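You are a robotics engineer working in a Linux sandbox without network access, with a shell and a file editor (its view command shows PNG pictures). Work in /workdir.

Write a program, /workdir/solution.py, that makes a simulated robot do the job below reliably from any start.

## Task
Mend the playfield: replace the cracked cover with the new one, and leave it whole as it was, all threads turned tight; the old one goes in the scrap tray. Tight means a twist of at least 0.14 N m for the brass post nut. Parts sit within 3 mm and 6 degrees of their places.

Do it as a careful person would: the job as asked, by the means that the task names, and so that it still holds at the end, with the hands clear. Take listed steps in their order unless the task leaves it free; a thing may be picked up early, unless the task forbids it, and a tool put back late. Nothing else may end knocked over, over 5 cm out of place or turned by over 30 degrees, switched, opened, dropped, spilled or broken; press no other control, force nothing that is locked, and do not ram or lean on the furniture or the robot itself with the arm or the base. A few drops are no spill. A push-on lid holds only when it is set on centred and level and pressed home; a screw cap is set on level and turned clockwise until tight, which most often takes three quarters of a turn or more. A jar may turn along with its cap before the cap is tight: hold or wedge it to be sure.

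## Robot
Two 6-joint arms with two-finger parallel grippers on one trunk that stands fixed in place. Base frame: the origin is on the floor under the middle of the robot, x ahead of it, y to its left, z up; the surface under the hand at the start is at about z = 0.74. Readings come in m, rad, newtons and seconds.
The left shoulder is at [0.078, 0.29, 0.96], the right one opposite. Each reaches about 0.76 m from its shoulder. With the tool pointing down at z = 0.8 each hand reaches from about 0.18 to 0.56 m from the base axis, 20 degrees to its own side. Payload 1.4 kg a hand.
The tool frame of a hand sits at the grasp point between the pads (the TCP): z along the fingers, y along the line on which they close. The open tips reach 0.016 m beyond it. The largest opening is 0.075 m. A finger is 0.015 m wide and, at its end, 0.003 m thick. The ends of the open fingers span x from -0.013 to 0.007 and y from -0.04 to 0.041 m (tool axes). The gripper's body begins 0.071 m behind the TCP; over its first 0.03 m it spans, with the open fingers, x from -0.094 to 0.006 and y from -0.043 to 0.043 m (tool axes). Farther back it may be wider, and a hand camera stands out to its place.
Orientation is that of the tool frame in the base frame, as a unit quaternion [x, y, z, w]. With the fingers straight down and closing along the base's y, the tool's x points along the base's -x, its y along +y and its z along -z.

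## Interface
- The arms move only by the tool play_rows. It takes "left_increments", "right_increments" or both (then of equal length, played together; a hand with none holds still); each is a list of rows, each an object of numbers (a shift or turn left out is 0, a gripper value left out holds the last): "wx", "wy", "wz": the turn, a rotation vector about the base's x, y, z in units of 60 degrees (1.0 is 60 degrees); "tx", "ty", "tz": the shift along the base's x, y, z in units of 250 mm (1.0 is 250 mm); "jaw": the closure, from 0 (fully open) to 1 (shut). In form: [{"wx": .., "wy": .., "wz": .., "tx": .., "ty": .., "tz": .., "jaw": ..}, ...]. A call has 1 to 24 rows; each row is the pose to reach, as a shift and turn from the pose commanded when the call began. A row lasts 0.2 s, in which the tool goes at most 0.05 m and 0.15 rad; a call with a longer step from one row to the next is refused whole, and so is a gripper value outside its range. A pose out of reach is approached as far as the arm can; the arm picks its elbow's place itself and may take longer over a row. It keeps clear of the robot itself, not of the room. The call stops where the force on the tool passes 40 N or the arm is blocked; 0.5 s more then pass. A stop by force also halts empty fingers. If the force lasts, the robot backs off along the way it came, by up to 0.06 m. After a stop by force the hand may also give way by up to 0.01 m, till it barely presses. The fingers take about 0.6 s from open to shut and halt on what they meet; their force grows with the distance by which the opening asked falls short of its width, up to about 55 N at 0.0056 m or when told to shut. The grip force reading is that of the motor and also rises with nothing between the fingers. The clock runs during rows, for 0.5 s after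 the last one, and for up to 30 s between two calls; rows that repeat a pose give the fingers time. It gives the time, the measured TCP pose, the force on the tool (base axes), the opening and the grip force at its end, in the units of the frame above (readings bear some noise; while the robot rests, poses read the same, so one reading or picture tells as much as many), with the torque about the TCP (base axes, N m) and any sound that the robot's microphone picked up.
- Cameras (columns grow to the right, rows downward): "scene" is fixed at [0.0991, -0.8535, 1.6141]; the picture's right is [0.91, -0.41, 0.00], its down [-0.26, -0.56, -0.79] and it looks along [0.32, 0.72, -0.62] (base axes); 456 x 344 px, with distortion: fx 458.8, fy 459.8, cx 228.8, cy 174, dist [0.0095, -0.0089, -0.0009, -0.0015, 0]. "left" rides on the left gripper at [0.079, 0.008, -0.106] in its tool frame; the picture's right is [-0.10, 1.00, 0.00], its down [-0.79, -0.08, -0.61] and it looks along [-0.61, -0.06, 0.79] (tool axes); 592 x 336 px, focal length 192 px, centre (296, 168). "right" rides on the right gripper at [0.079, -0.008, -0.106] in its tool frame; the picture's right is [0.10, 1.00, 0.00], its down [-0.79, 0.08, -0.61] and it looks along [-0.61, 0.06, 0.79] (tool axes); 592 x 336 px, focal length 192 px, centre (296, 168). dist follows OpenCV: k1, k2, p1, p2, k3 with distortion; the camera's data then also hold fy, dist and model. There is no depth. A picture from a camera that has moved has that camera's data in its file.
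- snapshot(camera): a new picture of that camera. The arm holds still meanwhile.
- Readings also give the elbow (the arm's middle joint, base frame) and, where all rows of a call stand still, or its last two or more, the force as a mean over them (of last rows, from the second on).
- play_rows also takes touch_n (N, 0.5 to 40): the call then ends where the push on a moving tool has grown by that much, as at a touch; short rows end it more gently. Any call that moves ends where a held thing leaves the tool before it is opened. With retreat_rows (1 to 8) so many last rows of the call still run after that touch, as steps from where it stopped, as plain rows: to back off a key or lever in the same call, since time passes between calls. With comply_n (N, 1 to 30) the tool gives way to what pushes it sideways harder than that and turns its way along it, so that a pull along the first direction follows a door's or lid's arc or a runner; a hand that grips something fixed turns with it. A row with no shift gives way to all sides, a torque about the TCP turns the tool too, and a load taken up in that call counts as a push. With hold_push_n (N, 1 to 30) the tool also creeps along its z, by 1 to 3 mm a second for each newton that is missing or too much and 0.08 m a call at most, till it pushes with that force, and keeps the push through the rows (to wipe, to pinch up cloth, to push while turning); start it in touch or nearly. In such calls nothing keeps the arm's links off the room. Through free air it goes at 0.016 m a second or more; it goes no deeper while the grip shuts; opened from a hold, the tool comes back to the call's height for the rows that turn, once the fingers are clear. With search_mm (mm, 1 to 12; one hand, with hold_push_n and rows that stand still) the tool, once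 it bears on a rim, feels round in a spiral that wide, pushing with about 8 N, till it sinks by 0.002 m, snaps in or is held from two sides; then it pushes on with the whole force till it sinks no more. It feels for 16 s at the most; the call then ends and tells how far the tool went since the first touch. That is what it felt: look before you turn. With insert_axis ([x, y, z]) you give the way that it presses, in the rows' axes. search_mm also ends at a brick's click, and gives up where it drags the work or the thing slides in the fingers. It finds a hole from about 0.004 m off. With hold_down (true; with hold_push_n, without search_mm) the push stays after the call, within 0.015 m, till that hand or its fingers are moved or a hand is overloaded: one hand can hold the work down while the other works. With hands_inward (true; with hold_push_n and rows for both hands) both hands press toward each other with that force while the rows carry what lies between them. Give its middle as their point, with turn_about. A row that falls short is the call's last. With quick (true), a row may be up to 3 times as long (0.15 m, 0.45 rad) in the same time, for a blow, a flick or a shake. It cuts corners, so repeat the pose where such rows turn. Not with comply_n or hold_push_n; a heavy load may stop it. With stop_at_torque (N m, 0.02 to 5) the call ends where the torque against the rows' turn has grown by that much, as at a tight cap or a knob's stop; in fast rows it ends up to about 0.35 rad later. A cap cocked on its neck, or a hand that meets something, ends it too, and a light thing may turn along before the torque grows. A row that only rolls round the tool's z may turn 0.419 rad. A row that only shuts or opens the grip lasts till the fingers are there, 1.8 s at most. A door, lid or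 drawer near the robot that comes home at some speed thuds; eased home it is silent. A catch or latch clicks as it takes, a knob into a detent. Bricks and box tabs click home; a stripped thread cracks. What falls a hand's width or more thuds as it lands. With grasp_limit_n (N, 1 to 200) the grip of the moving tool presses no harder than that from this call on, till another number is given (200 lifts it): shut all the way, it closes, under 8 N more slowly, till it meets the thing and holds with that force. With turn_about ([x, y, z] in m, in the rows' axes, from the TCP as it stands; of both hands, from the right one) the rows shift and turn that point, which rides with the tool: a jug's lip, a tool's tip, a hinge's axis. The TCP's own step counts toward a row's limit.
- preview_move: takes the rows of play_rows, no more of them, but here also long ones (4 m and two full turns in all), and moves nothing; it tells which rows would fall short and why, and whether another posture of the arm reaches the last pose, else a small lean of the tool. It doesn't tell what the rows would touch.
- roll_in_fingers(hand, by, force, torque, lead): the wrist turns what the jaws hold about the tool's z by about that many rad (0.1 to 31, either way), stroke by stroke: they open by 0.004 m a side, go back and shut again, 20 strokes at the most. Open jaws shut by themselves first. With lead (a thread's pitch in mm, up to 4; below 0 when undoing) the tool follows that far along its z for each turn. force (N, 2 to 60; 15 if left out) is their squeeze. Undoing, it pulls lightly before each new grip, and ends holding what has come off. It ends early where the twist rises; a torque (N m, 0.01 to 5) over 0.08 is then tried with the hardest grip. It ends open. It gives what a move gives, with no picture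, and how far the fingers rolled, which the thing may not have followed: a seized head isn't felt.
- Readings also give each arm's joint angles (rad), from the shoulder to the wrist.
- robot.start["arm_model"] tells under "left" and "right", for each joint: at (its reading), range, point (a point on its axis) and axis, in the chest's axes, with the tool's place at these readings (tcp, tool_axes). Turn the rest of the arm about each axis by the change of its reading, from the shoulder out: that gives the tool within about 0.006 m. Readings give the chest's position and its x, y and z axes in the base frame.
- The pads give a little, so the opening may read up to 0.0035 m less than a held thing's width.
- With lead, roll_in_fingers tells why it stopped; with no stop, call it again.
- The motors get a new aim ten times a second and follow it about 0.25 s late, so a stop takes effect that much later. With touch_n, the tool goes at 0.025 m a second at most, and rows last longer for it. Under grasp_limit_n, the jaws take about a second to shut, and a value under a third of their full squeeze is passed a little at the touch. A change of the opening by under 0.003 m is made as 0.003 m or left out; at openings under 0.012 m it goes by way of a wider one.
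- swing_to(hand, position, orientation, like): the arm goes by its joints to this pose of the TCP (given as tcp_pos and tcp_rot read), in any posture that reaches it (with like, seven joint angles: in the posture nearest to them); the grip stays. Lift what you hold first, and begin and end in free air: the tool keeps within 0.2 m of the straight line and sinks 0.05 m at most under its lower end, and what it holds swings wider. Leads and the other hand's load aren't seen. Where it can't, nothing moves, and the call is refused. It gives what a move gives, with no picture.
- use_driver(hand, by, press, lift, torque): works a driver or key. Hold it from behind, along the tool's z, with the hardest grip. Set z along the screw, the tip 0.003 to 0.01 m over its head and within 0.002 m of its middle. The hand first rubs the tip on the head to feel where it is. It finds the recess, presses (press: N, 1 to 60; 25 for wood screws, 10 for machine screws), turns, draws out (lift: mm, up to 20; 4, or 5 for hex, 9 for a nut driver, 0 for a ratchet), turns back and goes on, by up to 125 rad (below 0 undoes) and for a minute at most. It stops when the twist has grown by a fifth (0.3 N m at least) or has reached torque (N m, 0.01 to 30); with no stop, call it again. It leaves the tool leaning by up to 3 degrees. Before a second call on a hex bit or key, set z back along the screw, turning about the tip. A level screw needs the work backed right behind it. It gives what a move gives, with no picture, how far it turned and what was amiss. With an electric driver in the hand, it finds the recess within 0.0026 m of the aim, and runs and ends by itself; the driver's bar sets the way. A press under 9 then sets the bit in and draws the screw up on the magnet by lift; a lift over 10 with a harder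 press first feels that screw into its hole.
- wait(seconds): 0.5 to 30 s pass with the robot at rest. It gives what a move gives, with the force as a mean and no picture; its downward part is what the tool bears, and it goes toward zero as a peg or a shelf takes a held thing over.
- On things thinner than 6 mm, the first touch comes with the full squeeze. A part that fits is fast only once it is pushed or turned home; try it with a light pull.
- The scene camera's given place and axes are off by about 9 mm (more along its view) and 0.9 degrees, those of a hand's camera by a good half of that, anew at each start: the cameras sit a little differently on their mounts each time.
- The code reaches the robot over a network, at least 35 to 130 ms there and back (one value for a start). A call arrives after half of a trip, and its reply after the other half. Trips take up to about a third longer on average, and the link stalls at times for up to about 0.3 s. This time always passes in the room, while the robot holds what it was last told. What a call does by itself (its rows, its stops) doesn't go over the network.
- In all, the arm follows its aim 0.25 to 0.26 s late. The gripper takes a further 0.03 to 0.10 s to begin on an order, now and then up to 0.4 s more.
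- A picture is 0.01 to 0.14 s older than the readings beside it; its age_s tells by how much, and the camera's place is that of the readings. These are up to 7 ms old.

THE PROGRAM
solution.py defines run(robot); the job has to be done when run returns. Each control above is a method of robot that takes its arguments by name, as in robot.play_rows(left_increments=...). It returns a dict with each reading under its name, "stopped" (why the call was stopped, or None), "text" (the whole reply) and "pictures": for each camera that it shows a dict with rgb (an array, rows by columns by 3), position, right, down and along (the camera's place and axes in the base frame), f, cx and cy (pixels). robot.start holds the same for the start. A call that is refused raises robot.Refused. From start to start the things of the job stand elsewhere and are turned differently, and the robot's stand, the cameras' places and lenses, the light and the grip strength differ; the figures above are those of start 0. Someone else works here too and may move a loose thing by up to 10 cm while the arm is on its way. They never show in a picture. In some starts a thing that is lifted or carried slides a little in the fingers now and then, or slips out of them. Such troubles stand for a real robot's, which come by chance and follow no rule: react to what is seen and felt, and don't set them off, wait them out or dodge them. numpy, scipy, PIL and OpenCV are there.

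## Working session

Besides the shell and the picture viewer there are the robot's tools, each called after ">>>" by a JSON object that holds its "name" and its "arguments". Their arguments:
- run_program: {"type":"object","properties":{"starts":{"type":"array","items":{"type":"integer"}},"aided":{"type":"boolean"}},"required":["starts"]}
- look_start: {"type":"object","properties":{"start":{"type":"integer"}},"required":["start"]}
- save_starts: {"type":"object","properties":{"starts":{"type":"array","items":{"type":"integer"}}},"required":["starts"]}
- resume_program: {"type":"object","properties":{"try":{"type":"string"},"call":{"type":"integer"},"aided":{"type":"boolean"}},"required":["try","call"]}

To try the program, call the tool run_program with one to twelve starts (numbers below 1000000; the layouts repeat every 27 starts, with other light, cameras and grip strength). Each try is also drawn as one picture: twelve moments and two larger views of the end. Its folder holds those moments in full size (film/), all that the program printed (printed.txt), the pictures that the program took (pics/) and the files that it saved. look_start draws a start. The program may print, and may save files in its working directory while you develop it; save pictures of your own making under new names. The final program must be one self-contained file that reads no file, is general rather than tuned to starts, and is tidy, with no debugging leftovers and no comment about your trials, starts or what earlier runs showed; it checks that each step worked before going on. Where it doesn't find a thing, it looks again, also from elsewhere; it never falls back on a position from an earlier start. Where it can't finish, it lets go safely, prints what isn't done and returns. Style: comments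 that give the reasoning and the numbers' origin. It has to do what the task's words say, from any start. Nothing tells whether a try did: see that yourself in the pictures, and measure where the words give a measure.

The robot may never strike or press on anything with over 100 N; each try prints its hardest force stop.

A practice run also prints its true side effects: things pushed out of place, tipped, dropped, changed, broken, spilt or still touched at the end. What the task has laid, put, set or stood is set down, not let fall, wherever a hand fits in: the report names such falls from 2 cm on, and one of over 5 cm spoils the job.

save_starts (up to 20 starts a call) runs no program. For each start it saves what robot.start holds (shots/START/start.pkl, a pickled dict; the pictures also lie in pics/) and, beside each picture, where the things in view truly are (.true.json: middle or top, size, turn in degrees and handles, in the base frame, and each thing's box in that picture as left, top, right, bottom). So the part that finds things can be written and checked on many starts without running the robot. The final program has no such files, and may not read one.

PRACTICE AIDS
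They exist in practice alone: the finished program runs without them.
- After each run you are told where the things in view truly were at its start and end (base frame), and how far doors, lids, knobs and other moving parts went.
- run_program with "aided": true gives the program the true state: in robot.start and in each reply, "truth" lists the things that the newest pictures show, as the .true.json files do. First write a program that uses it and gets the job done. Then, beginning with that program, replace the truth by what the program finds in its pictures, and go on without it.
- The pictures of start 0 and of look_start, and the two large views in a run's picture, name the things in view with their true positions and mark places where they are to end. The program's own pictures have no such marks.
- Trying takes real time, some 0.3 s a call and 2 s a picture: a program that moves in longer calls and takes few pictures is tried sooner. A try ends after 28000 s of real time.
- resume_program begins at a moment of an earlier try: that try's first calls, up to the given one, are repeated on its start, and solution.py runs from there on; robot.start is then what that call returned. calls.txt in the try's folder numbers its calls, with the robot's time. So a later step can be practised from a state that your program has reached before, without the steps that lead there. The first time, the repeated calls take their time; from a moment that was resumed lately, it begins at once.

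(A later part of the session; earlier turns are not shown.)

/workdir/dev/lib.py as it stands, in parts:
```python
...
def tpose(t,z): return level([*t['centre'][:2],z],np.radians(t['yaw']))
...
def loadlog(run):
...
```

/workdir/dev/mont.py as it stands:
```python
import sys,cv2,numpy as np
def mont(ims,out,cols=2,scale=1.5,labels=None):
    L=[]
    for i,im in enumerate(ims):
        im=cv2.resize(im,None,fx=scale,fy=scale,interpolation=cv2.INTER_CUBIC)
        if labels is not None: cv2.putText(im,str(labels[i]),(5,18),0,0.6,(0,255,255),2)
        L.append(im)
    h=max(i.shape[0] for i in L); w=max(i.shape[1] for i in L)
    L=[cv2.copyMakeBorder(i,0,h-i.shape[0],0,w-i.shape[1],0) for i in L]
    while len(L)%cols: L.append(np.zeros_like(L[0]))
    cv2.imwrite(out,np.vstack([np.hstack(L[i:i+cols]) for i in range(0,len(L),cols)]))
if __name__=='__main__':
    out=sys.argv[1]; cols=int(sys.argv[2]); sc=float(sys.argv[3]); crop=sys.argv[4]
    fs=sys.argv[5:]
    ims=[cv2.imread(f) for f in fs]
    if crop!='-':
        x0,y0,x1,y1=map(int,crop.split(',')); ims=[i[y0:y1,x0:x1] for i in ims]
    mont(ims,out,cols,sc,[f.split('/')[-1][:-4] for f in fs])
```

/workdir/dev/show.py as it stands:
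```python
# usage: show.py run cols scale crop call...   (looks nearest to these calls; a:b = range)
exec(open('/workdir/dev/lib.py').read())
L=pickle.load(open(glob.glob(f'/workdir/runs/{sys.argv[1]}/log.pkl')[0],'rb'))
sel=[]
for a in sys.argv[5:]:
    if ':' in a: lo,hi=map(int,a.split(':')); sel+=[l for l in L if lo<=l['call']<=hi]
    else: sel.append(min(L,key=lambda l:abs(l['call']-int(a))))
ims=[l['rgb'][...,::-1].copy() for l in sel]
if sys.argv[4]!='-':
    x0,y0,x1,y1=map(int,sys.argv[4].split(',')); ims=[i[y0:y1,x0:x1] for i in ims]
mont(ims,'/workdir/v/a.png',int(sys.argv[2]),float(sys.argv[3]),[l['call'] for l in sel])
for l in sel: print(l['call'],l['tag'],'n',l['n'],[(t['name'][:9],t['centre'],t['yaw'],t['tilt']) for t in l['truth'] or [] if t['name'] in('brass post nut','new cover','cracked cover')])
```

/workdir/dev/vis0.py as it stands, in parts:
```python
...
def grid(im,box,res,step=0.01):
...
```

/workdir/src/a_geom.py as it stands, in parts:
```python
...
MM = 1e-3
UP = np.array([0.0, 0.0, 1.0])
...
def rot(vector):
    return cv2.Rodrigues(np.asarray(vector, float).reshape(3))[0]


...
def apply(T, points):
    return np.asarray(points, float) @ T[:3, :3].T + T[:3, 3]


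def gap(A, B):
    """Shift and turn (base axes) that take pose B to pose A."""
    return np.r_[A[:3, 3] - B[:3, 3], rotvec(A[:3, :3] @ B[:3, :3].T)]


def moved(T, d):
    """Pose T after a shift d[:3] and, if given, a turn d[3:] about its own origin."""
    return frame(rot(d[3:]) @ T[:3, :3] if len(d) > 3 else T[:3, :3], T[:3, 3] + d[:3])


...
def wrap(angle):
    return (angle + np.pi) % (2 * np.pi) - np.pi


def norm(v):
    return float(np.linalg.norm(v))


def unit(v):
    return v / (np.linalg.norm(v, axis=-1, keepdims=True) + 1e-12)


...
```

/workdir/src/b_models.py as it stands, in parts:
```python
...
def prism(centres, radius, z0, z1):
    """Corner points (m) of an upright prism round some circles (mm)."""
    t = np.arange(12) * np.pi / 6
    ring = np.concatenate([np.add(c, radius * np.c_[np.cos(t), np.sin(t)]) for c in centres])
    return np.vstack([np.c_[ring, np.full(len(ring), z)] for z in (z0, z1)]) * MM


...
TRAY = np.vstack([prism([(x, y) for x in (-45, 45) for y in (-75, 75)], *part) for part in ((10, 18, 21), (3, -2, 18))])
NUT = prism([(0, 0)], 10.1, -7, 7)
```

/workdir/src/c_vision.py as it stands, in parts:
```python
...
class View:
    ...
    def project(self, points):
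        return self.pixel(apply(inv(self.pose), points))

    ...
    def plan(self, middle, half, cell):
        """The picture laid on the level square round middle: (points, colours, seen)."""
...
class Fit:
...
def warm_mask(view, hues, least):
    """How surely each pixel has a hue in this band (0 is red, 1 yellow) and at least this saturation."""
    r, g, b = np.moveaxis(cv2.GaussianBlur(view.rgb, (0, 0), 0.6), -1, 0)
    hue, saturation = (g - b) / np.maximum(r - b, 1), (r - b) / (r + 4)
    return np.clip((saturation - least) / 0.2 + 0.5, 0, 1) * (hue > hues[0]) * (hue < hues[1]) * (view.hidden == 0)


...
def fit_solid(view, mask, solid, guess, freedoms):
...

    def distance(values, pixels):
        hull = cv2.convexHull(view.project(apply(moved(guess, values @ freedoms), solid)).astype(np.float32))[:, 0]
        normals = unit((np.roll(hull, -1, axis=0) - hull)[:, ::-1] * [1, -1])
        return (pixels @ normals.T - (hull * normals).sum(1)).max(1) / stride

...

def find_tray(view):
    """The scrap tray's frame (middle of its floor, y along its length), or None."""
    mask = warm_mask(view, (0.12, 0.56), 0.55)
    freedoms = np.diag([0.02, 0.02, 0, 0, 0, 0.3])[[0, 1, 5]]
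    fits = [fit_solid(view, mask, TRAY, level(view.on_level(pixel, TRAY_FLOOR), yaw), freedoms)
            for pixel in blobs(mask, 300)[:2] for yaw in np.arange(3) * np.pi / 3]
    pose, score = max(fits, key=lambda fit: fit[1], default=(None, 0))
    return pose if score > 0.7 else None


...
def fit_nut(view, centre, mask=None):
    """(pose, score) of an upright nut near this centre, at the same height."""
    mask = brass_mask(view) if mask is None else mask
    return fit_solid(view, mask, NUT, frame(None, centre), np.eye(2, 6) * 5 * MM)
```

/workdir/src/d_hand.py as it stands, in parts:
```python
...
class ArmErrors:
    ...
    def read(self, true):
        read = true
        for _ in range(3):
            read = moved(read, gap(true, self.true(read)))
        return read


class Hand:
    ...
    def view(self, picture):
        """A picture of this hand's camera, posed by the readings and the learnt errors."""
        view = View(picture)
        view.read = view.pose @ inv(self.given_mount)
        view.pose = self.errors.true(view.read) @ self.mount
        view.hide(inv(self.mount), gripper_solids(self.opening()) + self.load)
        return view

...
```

View /workdir/v/a.png

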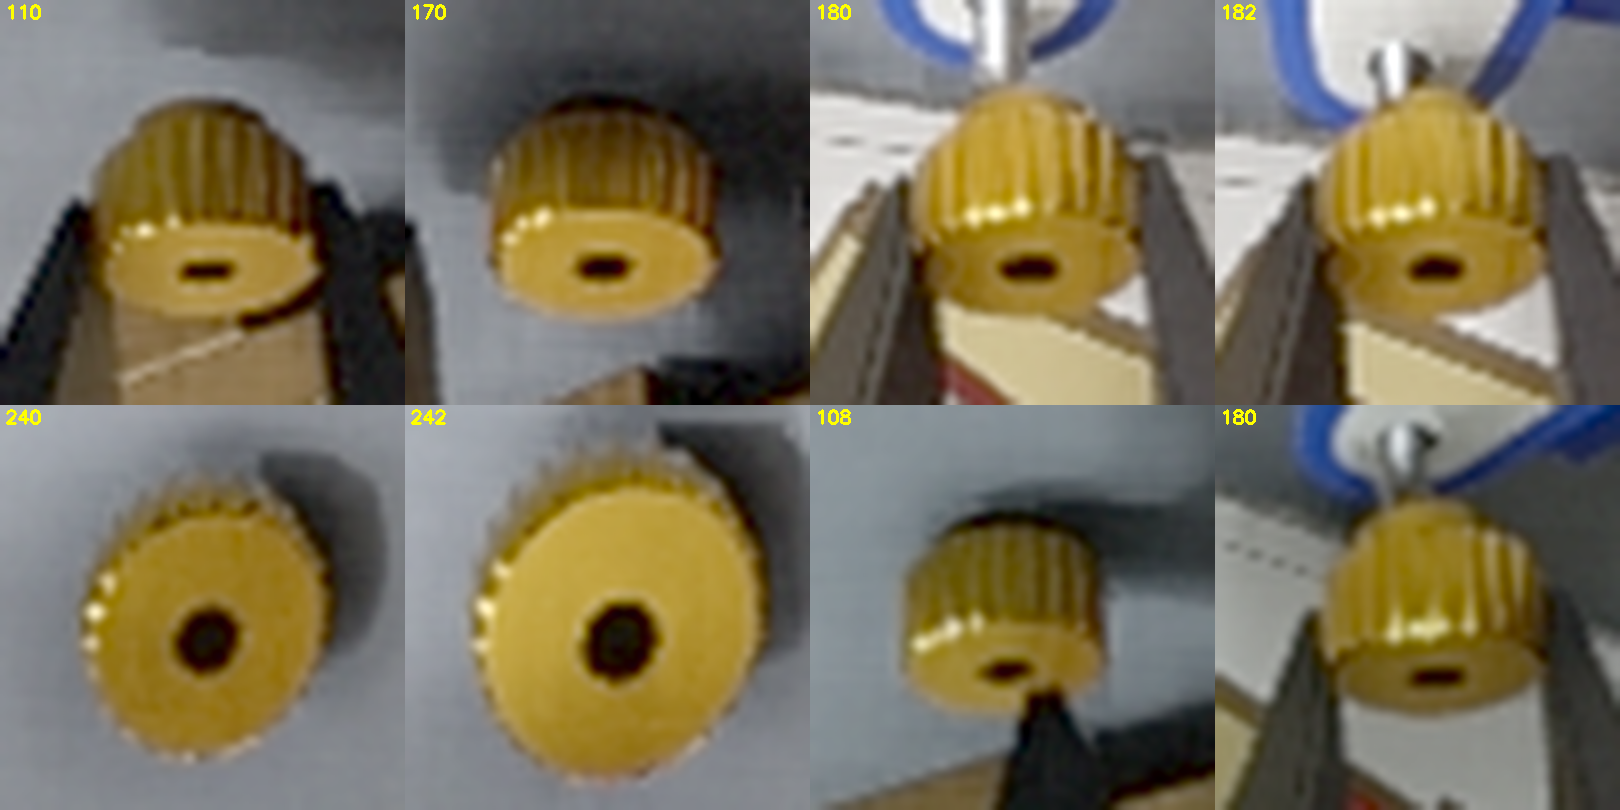

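```bash
cd /workdir
python3 - <<'EOF'
s=open('src/b_models.py').read()
s=s.replace("NUT = prism([(0, 0)], 10.1, -7, 7)","NUT = np.vstack([prism([(0, 0)], 10, -3, 7), prism([(0, 0)], 5.5, -7, -3)])  # knurled head on a collar")
open('src/b_models.py','w').write(s)
s=open('src/c_vision.py').read()
a=s.index("    def distance(values, pixels):"); b=s.index("def find_tray")
s=s[:a]+'''    def distance(values, pixels):  # the last value swells the silhouette, as blur does
        hull = cv2.convexHull(view.project(apply(moved(guess, values[:-1] @ freedoms), solid)).astype(np.float32))[:, 0]
        normals = unit((np.roll(hull, -1, axis=0) - hull)[:, ::-1] * [1, -1])
        return ((pixels @ normals.T - (hull * normals).sum(1)).max(1) - values[-1]) / stride

    def residuals(values, softness):
        filled = 0.5 - 0.5 * np.tanh(distance(values - 1, grid[shown]) / softness)
        return np.r_[filled - seen, 0.3 * (values[:-1] - 1), 2 * (values[-1] - 1)]

    values = np.ones(len(freedoms) + 1)  # counted from 1, since the solver's trial steps are relative
    for softness in (3.0, 1.2):
        values = least_squares(residuals, values, diff_step=0.01, max_nfev=15, ftol=2e-3, args=[softness]).x
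    pose, d = moved(guess, (values[:-1] - 1) @ freedoms), distance(np.r_[values[:-1] - 1, 0], grid)
    inside, ring = d[shown] < -1, (d[shown] > 1) & (d[shown] < 4)
    if inside.sum() < max(4, 0.35 * (d < -1).sum()) or ring.sum() < 10:
        return guess, 0.0
    return pose, seen[inside].mean() - seen[ring].mean()


'''+s[b:]
s=s.rstrip('\n')+'''


def find_bore(view, top, reach):
    """The middle of an upright nut's top face within reach of top, at that height, or None.

    It shows as a black dot 5 mm wide, with brighter brass on every side of it.
    """
    cell, radius = 0.5 * MM, 16
    points, colours, _ = view.plan(top, reach + radius * cell, cell)
    bright = np.log(colours[..., 0] + 4)
    y, x = np.mgrid[-radius:radius + 1, -radius:radius + 1] * cell
    r, sector = np.hypot(x, y), np.floor(np.arctan2(y, x) / (np.pi / 3)) % 6

    def mean(image, where):
        return cv2.matchTemplate(image.astype(np.float32), (where / where.sum()).astype(np.float32), cv2.TM_CCORR)

    ring = (r > 4 * MM) & (r < 7.5 * MM)
    dot = mean(bright, r < 2.2 * MM)
    contrast = np.min([mean(bright, ring & (sector == k)) for k in range(6)], axis=0) - dot
    contrast[mean((colours[..., 0] - colours[..., 2]) / (colours[..., 0] + 4), ring) < 0.6] = 0
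    peak = np.unravel_index(contrast.argmax(), contrast.shape)
    if contrast[peak] < 0.2:
        return None
    middles = points[radius:-radius, radius:-radius]
    weights = np.clip(dot[peak] + 0.4 * contrast[peak] - dot, 0, None) * (np.linalg.norm(middles - middles[peak], axis=-1) < 3 * MM)
    find_bore.c=contrast[peak]
    return (middles * weights[..., None]).sum((0, 1)) / weights.sum()
'''
open('src/c_vision.py','w').write(s)
EOF
cat > dev/t2.py <<'EOF'
exec(open('/workdir/dev/lib.py').read())
ims=[];lab=[]
for run in ('013_start0','013_start10'):
  for l in loadlog(run):
    v=l['view']
    if l['tag']=='scrap_old_cover':
        T=find_tray(v); tt=l['W']@tpose([t for t in l['truth'] if t['name']=='scrap tray'][0],.744) if any(t['name']=='scrap tray' for t in l['truth']) else None
        if T is not None and tt is not None:
            print('tray',l['call'],l['n'],gap(T,tt)[:2]/MM,np.degrees(wrap(2*gap(T,tt)[5])/2))
            if run.endswith('t0') and len(ims)<12:
                m=cv2.cvtColor((warm_mask(v,(.12,.56),.55)*255).astype(np.uint8),cv2.COLOR_GRAY2BGR); im=l['rgb'][...,::-1].copy()
                for P,col in ((tt,(0,255,0)),(T,(0,0,255))):
                    for q in (im,m): cv2.polylines(q,[cv2.convexHull(v.project(apply(P,TRAY)).round().astype(np.int32))],True,col,1)
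                ims+=[im,m]; lab+=[l['call']]*2
    if l['tag'] not in('unscrew','screw_on') or not l['nuts']: continue
    c=min(l['nuts'],key=lambda n:norm(n[0]-v.tool[:3,3]))
    if abs(c[0][2]-.803)<.001 and l['call']<100: continue
    P,sc=fit_nut(v,c[0]+[.003,-.002,0]); R=rot([0,0,-np.arctan2(-v.tool[0,1],v.tool[1,1])]); b=find_bore(v,c[0]+.007*UP,.006)
    print(run,l['call'],'n',l['n'],'z %.3f'%c[0][2],'blob',(R@(P[:3,3]-c[0]))[:2]/MM,'%.2f'%sc,'bore',b is not None and ((R@(b-c[0]))[:2]/MM,round(float(find_bore.c),2)),'w %.1f'%(l['w']*1e3))
mont(ims,'v/a.png',4,.75,lab)
EOF
python3 dev/t2.py
```

```text
013_start0 48 n 204 z 0.761 blob [-0.4  0.9] 0.92 bore (array([-0.8,  0.1]), 1.38) w 18.8
013_start0 52 n 247 z 0.747 blob [0.1 0.8] 0.91 bore (array([-0.3,  0.1]), 1.57) w 33.8
013_start0 110 n 168 z 0.759 blob [ 1.  -0.3] 0.89 bore (array([-1.9, -0.4]), 1.06) w 18.7
013_start0 114 n 219 z 0.747 blob [-1.4  1.2] 0.92 bore (array([-1.2,  0.6]), 1.44) w 33.7
tray 117 275 [-5.7  2. ] -0.017739551751623894
tray 119 389 [-8.  10.2] 2.6828856112901236
tray 136 183 [0.6 1.1] -0.26658269499232096
tray 141 164 [0.1 1.1] 0.28646932436043643
013_start0 166 n 253 z 0.747 blob [-0.8 -0.1] 0.91 bore (array([-0.9, -0.5]), 1.56) w 34.1
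013_start0 168 n 214 z 0.747 blob [-1.1  1.2] 0.93 bore (array([-0.8,  0.5]), 1.55) w 34.1
013_start0 170 n 163 z 0.747 blob [-1.  -0.7] 0.93 bore (array([-0.9, -1.2]), 1.43) w 34.1
013_start0 172 n 155 z 0.747 blob [-1.9  2. ] 0.93 bore (array([-1.7,  1.7]), 1.24) w 34.1
013_start0 174 n 150 z 0.747 blob [-2.1  2.3] 0.93 bore (array([-1.9,  2.1]), 1.3) w 34.1
013_start0 177 n 155 z 0.747 blob [-1.1  2.3] 0.95 bore (array([-1. ,  2.2]), 1.26) w 18.7
013_start0 180 n 233 z 0.821 blob [-0.4  0.5] 0.94 bore (array([-0.6,  0.6]), 1.18) w 18.7
013_start0 182 n 236 z 0.813 blob [-0.7  0.6] 0.92 bore (array([-0.8,  1.1]), 1.12) w 18.7
013_start0 238 n 312 z 0.803 blob [-1.   1.3] 0.89 bore (array([-1. ,  1.1]), 1.5) w 33.5
013_start0 240 n 260 z 0.747 blob [-0.  -0.1] 0.88 bore (array([-0.4, -0.8]), 2.09) w 33.5
013_start0 242 n 237 z 0.747 blob [-0.1  0.1] 0.87 bore (array([-0.5, -0.5]), 2.22) w 33.5
013_start0 244 n 209 z 0.747 blob [-0.2 -0.3] 0.85 bore (array([-0.6, -0.8]), 2.6) w 33.5
013_start0 246 n 197 z 0.747 blob [-0.2 -0.3] 0.86 bore (array([-0.5, -0.8]), 2.62) w 33.4
013_start0 248 n 197 z 0.747 blob [-0.2 -0.4] 0.86 bore (array([-0.6, -0.8]), 2.63) w 33.4
013_start0 251 n 184 z 0.747 blob [-0.3 -0.6] 0.86 bore (array([-0.7, -1. ]), 2.62) w 13.4
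013_start0 254 n 304 z 0.803 blob [-0.5 -3.6] 0.00 bore False w 13.4
013_start0 256 n 309 z 0.747 blob [-0.6 -0.2] 0.85 bore (array([-0.9, -0.2]), 1.68) w 13.4
013_start0 258 n 303 z 0.803 blob [-0.5 -3.6] 0.00 bore False w 13.4
013_start0 261 n 311 z 0.747 blob [-0.7 -0.2] 0.84 bore (array([-1. , -0.3]), 1.8) w 13.4
013_start0 303 n 356 z 0.803 blob [ 3.1 -1.8] 0.00 bore False w 34.3
013_start10 46 n 225 z 0.760 blob [-0.2  0.8] 0.93 bore (array([-1.1, -0.2]), 1.39) w 18.6
013_start10 50 n 275 z 0.747 blob [-0.9  0.5] 0.90 bore (array([-1.3, -0.3]), 1.45) w 33.8
013_start10 108 n 203 z 0.747 blob [-1.  -0.6] 0.88 bore (array([-1.2, -0.8]), 0.57) w 0.0
013_start10 112 n 242 z 0.747 blob [-0.1  0.7] 0.85 bore (array([-0.4,  0.5]), 1.0) w 34.1
tray 115 246 [-4.1  3.3] 1.6461920162666852
tray 117 396 [-9.  11.1] -1.8249768510902582
tray 139 210 [1.5 1. ] -0.7970031986480136
013_start10 169 n 237 z 0.747 blob [-0.4  0.4] 0.91 bore (array([-0.5, -0. ]), 1.38) w 34.1
013_start10 171 n 182 z 0.747 blob [0.7 0.8] 0.89 bore (array([-0.5,  0.3]), 1.19) w 34.1
013_start10 173 n 155 z 0.747 blob [ 3.  -0.4] 0.83 bore (array([-1.4, -0.6]), 0.92) w 34.1
013_start10 175 n 155 z 0.747 blob [ 2.8 -0.4] 0.85 bore (array([-1.2, -0.8]), 1.01) w 34.1
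013_start10 177 n 147 z 0.747 blob [ 3.1 -2.9] 0.81 bore (array([-1.9, -1.5]), 0.83) w 18.9
013_start10 180 n 155 z 0.819 blob [-2.9  1.3] 0.92 bore (array([-1.1,  1.4]), 0.93) w 18.9
013_start10 182 n 129 z 0.809 blob [-2.   0.3] 0.93 bore (array([-1.5,  0.6]), 1.09) w 18.6
```

View /workdir/v/a.png

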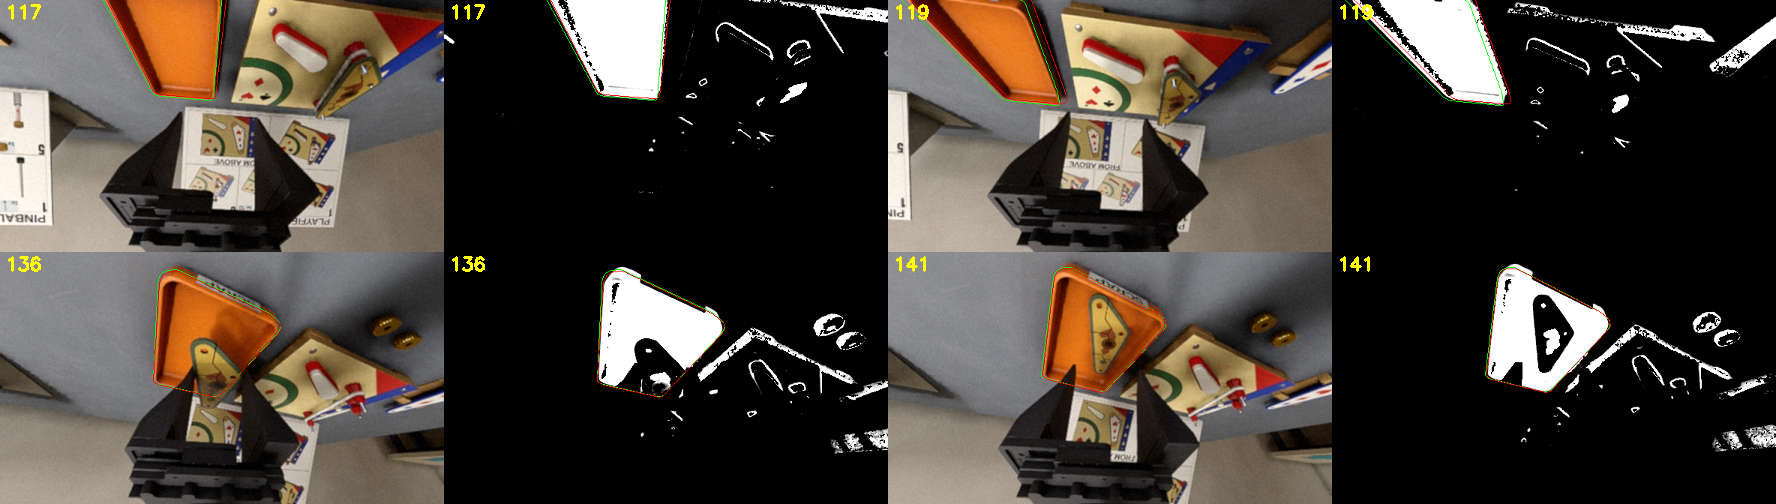

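```bash
cd /workdir && ls && ls runs | tail -5 && cat mk.sh && wc -l src/*.py dev/*.py && cat src/a_geom.py src/b_models.py
```

```text
__pycache__
dev
mk.sh
pics
runs
shots
solution.py
src
start0
v
011_start24
011_start3
012_start0
013_start0
013_start10
#!/bin/bash
cat src/[a-y]_*.py dev/dbg.py $@ > solution.py; python3 -m py_compile solution.py
  148 src/a_geom.py
  161 src/b_models.py
  284 src/c_vision.py
  203 src/d_hand.py
  319 src/e_job.py
   85 dev/base.py
   66 dev/dbg.py
   13 dev/e1.py
   16 dev/e2.py
   16 dev/e3.py
   14 dev/e4.py
   34 dev/e5.py
   24 dev/e6.py
   24 dev/e7.py
   15 dev/e8.py
   19 dev/e9.py
   28 dev/lib.py
   13 dev/main.py
   49 dev/models0.py
   18 dev/mont.py
   12 dev/r1.py
   23 dev/r2.py
   10 dev/s1.py
   12 dev/show.py
   14 dev/t1.py
   20 dev/t2.py
   10 dev/t3.py
  113 dev/track.py
   26 dev/vis0.py
 1789 total
import cv2
import numpy as np
from scipy.optimize import least_squares
from scipy.spatial.transform import Rotation

MM = 1e-3
UP = np.array([0.0, 0.0, 1.0])
TABLE = 0.74  # height of the table top, from the task


class Failed(Exception):
    """A step could not be finished."""


# ---------------------------------------------------------------- poses (4 x 4 matrices)

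def rot(vector):
    return cv2.Rodrigues(np.asarray(vector, float).reshape(3))[0]


def rotvec(R):
    return Rotation.from_matrix(R).as_rotvec()


def frame(R=None, p=(0, 0, 0)):
    T = np.eye(4)
    T[:3, 3] = p
    if R is not None:
        T[:3, :3] = R
    return T


def level(p, yaw):
    return frame(rot([0, 0, yaw]), p)


def inv(T):
    return frame(T[:3, :3].T, -T[:3, :3].T @ T[:3, 3])


def apply(T, points):
    return np.asarray(points, float) @ T[:3, :3].T + T[:3, 3]


def gap(A, B):
    """Shift and turn (base axes) that take pose B to pose A."""
    return np.r_[A[:3, 3] - B[:3, 3], rotvec(A[:3, :3] @ B[:3, :3].T)]


def moved(T, d):
    """Pose T after a shift d[:3] and, if given, a turn d[3:] about its own origin."""
    return frame(rot(d[3:]) @ T[:3, :3] if len(d) > 3 else T[:3, :3], T[:3, 3] + d[:3])


def raised(T, dz):
    return moved(T, dz * UP)


def yaw_of(T):
    return np.arctan2(T[1, 0] - T[0, 1], T[0, 0] + T[1, 1])


def tilt_of(T):
    return np.arccos(np.clip(T[2, 2], -1, 1))


def wrap(angle):
    return (angle + np.pi) % (2 * np.pi) - np.pi


def norm(v):
    return float(np.linalg.norm(v))


def unit(v):
    return v / (np.linalg.norm(v, axis=-1, keepdims=True) + 1e-12)


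def tool_pose(point, heading, lean, tool_point=(0, 0, 0)):
    """Tool pose that brings tool_point to point, with the jaws closing along a level line.

    The camera sits behind the fingers as seen along the heading, and the fingers
    lean from straight down toward the heading.
    """
    R = rot([0, 0, heading]) @ rot([0, -lean, 0]) @ np.diag([-1.0, 1.0, -1.0])
    return frame(R, np.asarray(point, float) - R @ np.asarray(tool_point, float))


# ---------------------------------------------------------------- arm kinematics

class Linkage:
    """Closed-form posture of one arm; the link lengths come from the robot's arm_model."""

    def __init__(self, start, side):
        model = start["arm_model"][side]
        joints = [0, 1, 3, 4, 5, 6]  # the third entry is a dummy without an axis
        points = np.array(model["point"])[joints] + start["chest position"]
        axes = np.array(model["axis"])[joints]
        at = np.array(model["at"])[joints]
        self.limits = np.array(model["range"])[joints]
        self.base = np.r_[points[0, :2], points[1, 2]]
        self.offset = norm(points[1] - self.base)
        upper, fore = points[2] - points[1], points[3] - points[2]
        self.upper, self.fore = norm(upper), norm(fore)
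        self.straight = at[2] - np.arccos(unit(upper) @ unit(fore))  # elbow reading at full stretch
        centre = points[4] + axes[4] * (axes[4] @ (points[5] - points[4]))  # the last two axes meet here
        self.link = norm(centre - points[3])
        self.tool = np.array(model["tool_axes"]) @ (np.add(model["tcp"], start["chest position"]) - centre)

    def posture(self, T):
        """(room, axes, points): the least angle to a joint's end, and the joints' lines."""
        R = T[:3, :3]
        centre = T[:3, 3] - R @ self.tool
        out = unit((centre - self.base) * [1, 1, 0])
        side = np.array([-out[1], out[0], 0.0])
        pitch = np.arctan2(R[:, 2] @ out, R[2, 2]) % (2 * np.pi)
        link = np.sin(pitch) * out + np.cos(pitch) * UP
        ahead = np.sin(pitch) * UP - np.cos(pitch) * out
        wrist, shoulder = centre - self.link * link, self.base + self.offset * out
        r, h = (wrist - shoulder) @ out, wrist[2] - shoulder[2]
        cos = (r * r + h * h - self.upper ** 2 - self.fore ** 2) / (2 * self.upper * self.fore)
        bend = np.arccos(np.clip(cos, -1, 1))
        lift = np.arctan2(r, h) - np.arctan2(self.fore * np.sin(bend), self.upper + self.fore * np.cos(bend))
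        q = np.array([lift, bend + self.straight, pitch - lift - bend - self.straight,
                      np.pi / 2 + np.arcsin(np.clip(R[:, 2] @ side, -1, 1)),
                      np.arctan2(R[:, 1] @ ahead, -R[:, 0] @ ahead)])
        # Near full stretch the arm is stiff and its force reading poor: 0.3 rad counts as the elbow's end.
        room = min((q - self.limits[1:, 0]).min(), (self.limits[1:, 1] - q).min(), bend - 0.3 - max(cos - 1, 0))
        elbow = shoulder + self.upper * (np.sin(lift) * out + np.cos(lift) * UP)
        return (room, np.array([UP, side, side, side, ahead, R[:, 2]]),
                np.array([self.base, shoulder, elbow, wrist, centre, centre]))

    def outward(self, point):
        return np.arctan2(point[1] - self.base[1], point[0] - self.base[0])

    def heading(self, T):
        """The direction square to the closing line, within half a turn of the arm's own."""
        out = self.outward(T[:3, 3])
        return out + wrap(np.arctan2(-T[0, 1], T[1, 1]) - out)

    def room(self, *poses):
        return min(self.posture(T)[0] for T in poses)

    def jacobian(self, T):
        _, axes, points = self.posture(T)
        return np.vstack([np.cross(axes, T[:3, 3] - points).T, axes.T])


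# ---------------------------------------------------------------- what the things look like
# Shapes are in mm, measured from close pictures of the parts. Only the ratio of the two
# colours at an edge is used, which shade and colour cast leave as it is.

COLOURS = dict(cream=(225, 205, 140), ivory=(250, 245, 205), blue=(25, 55, 165), red=(200, 35, 35),
               green=(55, 115, 70), black=(35, 33, 35), table=(105, 110, 120), wood=(150, 110, 60),
               white=(230, 230, 230), yellowed=(150, 120, 50), moss=(65, 80, 50), rust=(110, 55, 28))
OPPONENTS = np.array([[0.2, 0.2, 0.2], [1, -1, 0], [0.5, 0.5, -1]], np.float32)


def tone(rgb):
    """Log brightness, red against green, yellow against blue; the 20 tames the grain in the dark."""
    return np.log(np.asarray(rgb, np.float32) + 20) @ OPPONENTS.T


class Outline:
    """Points on a thing's visible edges, each with a normal, a tangent and the step in tone across it."""

    def __init__(self):
        self.points, self.normals, self.tangents, self.steps = (np.zeros((0, 3)) for _ in range(4))
        self.face = np.zeros(0)  # 1: shows only while the side face below it does, -1: only while not
        self.solids = []  # corner points of convex parts that can hide the edges

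    def add(self, points, normals, inside, outside, face=0, tangents=None):
        n = len(points)
        normals = np.broadcast_to(normals, (n, 3))
        tangents = np.cross(UP, normals) if tangents is None else np.broadcast_to(tangents, (n, 3))
        self.points = np.vstack([self.points, points * MM])
        self.normals = np.vstack([self.normals, normals])
        self.tangents = np.vstack([self.tangents, tangents])
        self.steps = np.vstack([self.steps, np.tile(tone(COLOURS[outside]) - tone(COLOURS[inside]), (n, 1))])
        self.face = np.r_[self.face, np.full(n, face)]

    def line(self, a, b, left, right, trim=1.5, face=0):
        a, b = np.array([*a, 0.0]), np.array([*b, 0.0])
        length, d = norm(b - a), unit(b - a)
        along = np.linspace(trim, length - trim, max(3, round(length / 3)))
        self.add(a + along[:, None] * d, [d[1], -d[0], 0], left, right, face)

    def polygon(self, corners, inside, outside):
        for a, b in zip(corners, corners[1:] + corners[:1]):
            self.line(a, b, inside, outside, trim=3)

    def arc(self, centre, radii, span, inside, outside, n):
        rx, ry = np.broadcast_to(radii, 2)
        t = np.radians(span[0] + (span[1] - span[0]) * (np.arange(n) + 0.5) / n)
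        self.add(np.c_[centre[0] + rx * np.cos(t), centre[1] + ry * np.sin(t), 0 * t],
                 unit(np.c_[ry * np.cos(t), rx * np.sin(t), 0 * t]), inside, outside)

    def rounded(self, corners, radius, inside, outside):
        """The line at this distance round a polygon whose corners run anticlockwise."""
        corners = np.array(corners, float)
        after = np.roll(corners, -1, axis=0)
        normals = unit((after - corners)[:, ::-1] * [1, -1])
        angles = np.degrees(np.arctan2(normals[:, 1], normals[:, 0]))
        for k, (a, b, normal) in enumerate(zip(corners, after, normals)):
            self.line(a + radius * normal, b + radius * normal, inside, outside)
            turn = (angles[k] - angles[k - 1]) % 360
            self.arc(a, radius, (angles[k] - turn, angles[k]), inside, outside, round(turn / 20))

    def diamond(self, x, y, w, h, inside, outside):
        self.polygon([(x, y + h), (x - w, y), (x, y - h), (x + w, y)], inside, outside)

    def heart(self, x, y, sx, sy, inside, outside, first=0.75, n=10):
        """The usual heart curve without its cusps; with sy below 0 it is a spade's blade."""
        def curve(t):
            return np.c_[x + sx * 16 * np.sin(t) ** 3,
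                         y + sy * (13 * np.cos(t) - 5 * np.cos(2 * t) - 2 * np.cos(3 * t) - np.cos(4 * t)), 0 * t]
        t = np.linspace(first, 2.4, n)
        t = np.r_[t, -t]
        self.add(curve(t), unit(np.cross(UP, curve(t + 1e-3) - curve(t))) * np.sign(sy), inside, outside)


def prism(centres, radius, z0, z1):
    """Corner points (m) of an upright prism round some circles (mm)."""
    t = np.arange(12) * np.pi / 6
    ring = np.concatenate([np.add(c, radius * np.c_[np.cos(t), np.sin(t)]) for c in centres])
    return np.vstack([np.c_[ring, np.full(len(ring), z)] for z in (z0, z1)]) * MM


# The cover's frame: the middle of its top face, y toward its narrow end.
HOLES = np.array([(-18.0, 54.0), (-18.0, -30.0), (18.0, -54.0)])  # far stud, plain pin, near stud
COVER_RIM, COVER_THICK = 11.5, 3 * MM  # its edge runs this far (mm) round the holes
# The playfield's frame: the middle of its top face, x away from the blue band.
FIELD_TOP = TABLE + 24 * MM
SEAT = np.array([-35.0, 6.0, 32.0])  # the fitted cover's frame in it
POSTS = HOLES + SEAT[:2]
NUT_RADIUS, NUT_HEIGHT = 10 * MM, 14 * MM
PITCH, STUD_HEIGHT = 0.8 * MM, 10 * MM  # an M5 thread; the studs' tapered tips stand this far above the cover
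REST_TOP, TRAY_FLOOR = TABLE + 14 * MM, TABLE + 4 * MM


def playfield_outline():
    o = Outline()
    rim = [((-81, 85), (-110, 85), "blue"), ((-110, 85), (-110, -85), "blue"), ((-110, -85), (-81, -85), "blue"),
           ((-79, -85), (-5, -85), "red"), ((6, -85), (110, -85), "cream"), ((110, -85), (110, -21), "cream"),
           ((110, -2), (110, 85), "ivory"), ((110, 85), (41, 85), "ivory"), ((17, 85), (-79, 85), "cream")]
    for a, b, colour in rim:
        o.line(a, b, colour, "table", face=-1)
        if colour in ("blue", "red"):  # cream is too like the wooden side to be told from it
            o.line(a, b, colour, "wood", face=1)
    o.line((-79.3, -47), (-79.3, 85), "blue", "cream")
    o.line((-79.3, -47.7), (-0.4, -85), "cream", "red", trim=5)
    o.arc((93.6, 53.7), (82.5, 74.2), (157, 280), "green", "cream", 55)
    o.arc((93.7, 53.7), (66.3, 57.9), (150, 282), "ivory", "green", 48)
    for y in (60.3, 26.1, -8.05):
        o.polygon([(-102.9, y), (-95.85, y - 16.4), (-88.8, y)], "cream", "blue")
    o.diamond(74.95, 23.85, 8.0, 11.85, "red", "ivory")
    o.heart(83.7, 61.25, 0.71, 0.72, "red", "ivory")
    o.heart(50.6, 62.65, 0.64, -0.61, "black", "ivory", first=1.15, n=8)
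    flipper = np.vstack([prism([(28, -36)], 14, 0, 18), prism([(90, -60)], 8, 0, 18)])
    o.solids = [prism(POSTS, 13, 0, 34), prism(POSTS[:1], 11, 30, 48), prism(POSTS[2:], 11, 30, 48), flipper]
    return o


def cover_outline(face, border, print_):
    o = Outline()
    o.rounded(HOLES + [0, 0.15], 7.67, face, border)
    for hole in HOLES:
        o.arc(hole, 2.85, (0, 360), "black", face, 6)
    o.heart(-4.0, -23.0, 0.68, 0.67, print_, face)
    o.diamond(-10.0, 6.0, 6.7, 9.5, print_, face)
    o.heart(-15.05, 31.7, 0.35, -0.34, border, face, first=1.3, n=4)
    return o


# A finger in the tool's axes (mm), y counted outward from its pad: the pad's end and
# sloping far edge, and the ridge of its back. These make its silhouette for the hand's camera.
PAD_EDGE = np.array([(6.5, 0.3, 15.4), (-4.5, 0.3, 15.75), (-14.7, 0.3, 5), (-24.9, 0.3, -10), (-40.6, 0.3, -35)])
BACK_EDGE = np.array([(6.6, 2.5, 15), (7.9, 6.6, -13.8), (9.1, 12, -30), (10, 19.4, -50)])
FULL_OPENING = 0.075


def finger_outline(camera):
    """The silhouette of the fully open fingers from this place (m) in the tool's frame."""
    o = Outline()
    for sign in (-1, 1):
        for edge, outward in ((PAD_EDGE, -sign), (BACK_EDGE, sign)):
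            corners = (edge + [0, FULL_OPENING / 2 / MM, 0]) * [1, sign, 1]
            for a, b in zip(corners, corners[1:]):
                length, d = norm(b - a), unit(b - a)
                normal = unit(np.cross(d, a - camera / MM))
                o.add(a + np.linspace(2, length - 2, round(length / 2.4))[:, None] * d,
                      normal * np.sign(normal[1] * outward), "black", "table", tangents=d)
    return o


def gripper_solids(opening):
    """Convex parts (tool frame, m) that together hide what the gripper hides from its camera."""
    rear = [(x, y, -60) for x in (-60, 8) for y in (0, 28)]
    parts = [np.vstack([PAD_EDGE[:4], BACK_EDGE[:2]]), np.vstack([PAD_EDGE[3:], BACK_EDGE[1:], rear])]
    solids = [(part * MM + [0, opening / 2, 0]) * [1, sign, 1] for part in parts for sign in (-1, 1)]
    return solids + [np.array([(x, y, z) for x in (-90, 6) for y in (-62, 62) for z in (-66, -125)]) * MM]


PLAYFIELD = playfield_outline()
NEW_COVER, OLD_COVER = cover_outline("white", "blue", "red"), cover_outline("yellowed", "moss", "rust")
TRAY = np.vstack([prism([(x, y) for x in (-45, 45) for y in (-75, 75)], *part) for part in ((10, 18, 21), (3, -2, 18))])
NUT = np.vstack([prism([(0, 0)], 10, -3, 7), prism([(0, 0)], 5.5, -7, -3)])  # knurled head on a collar
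```

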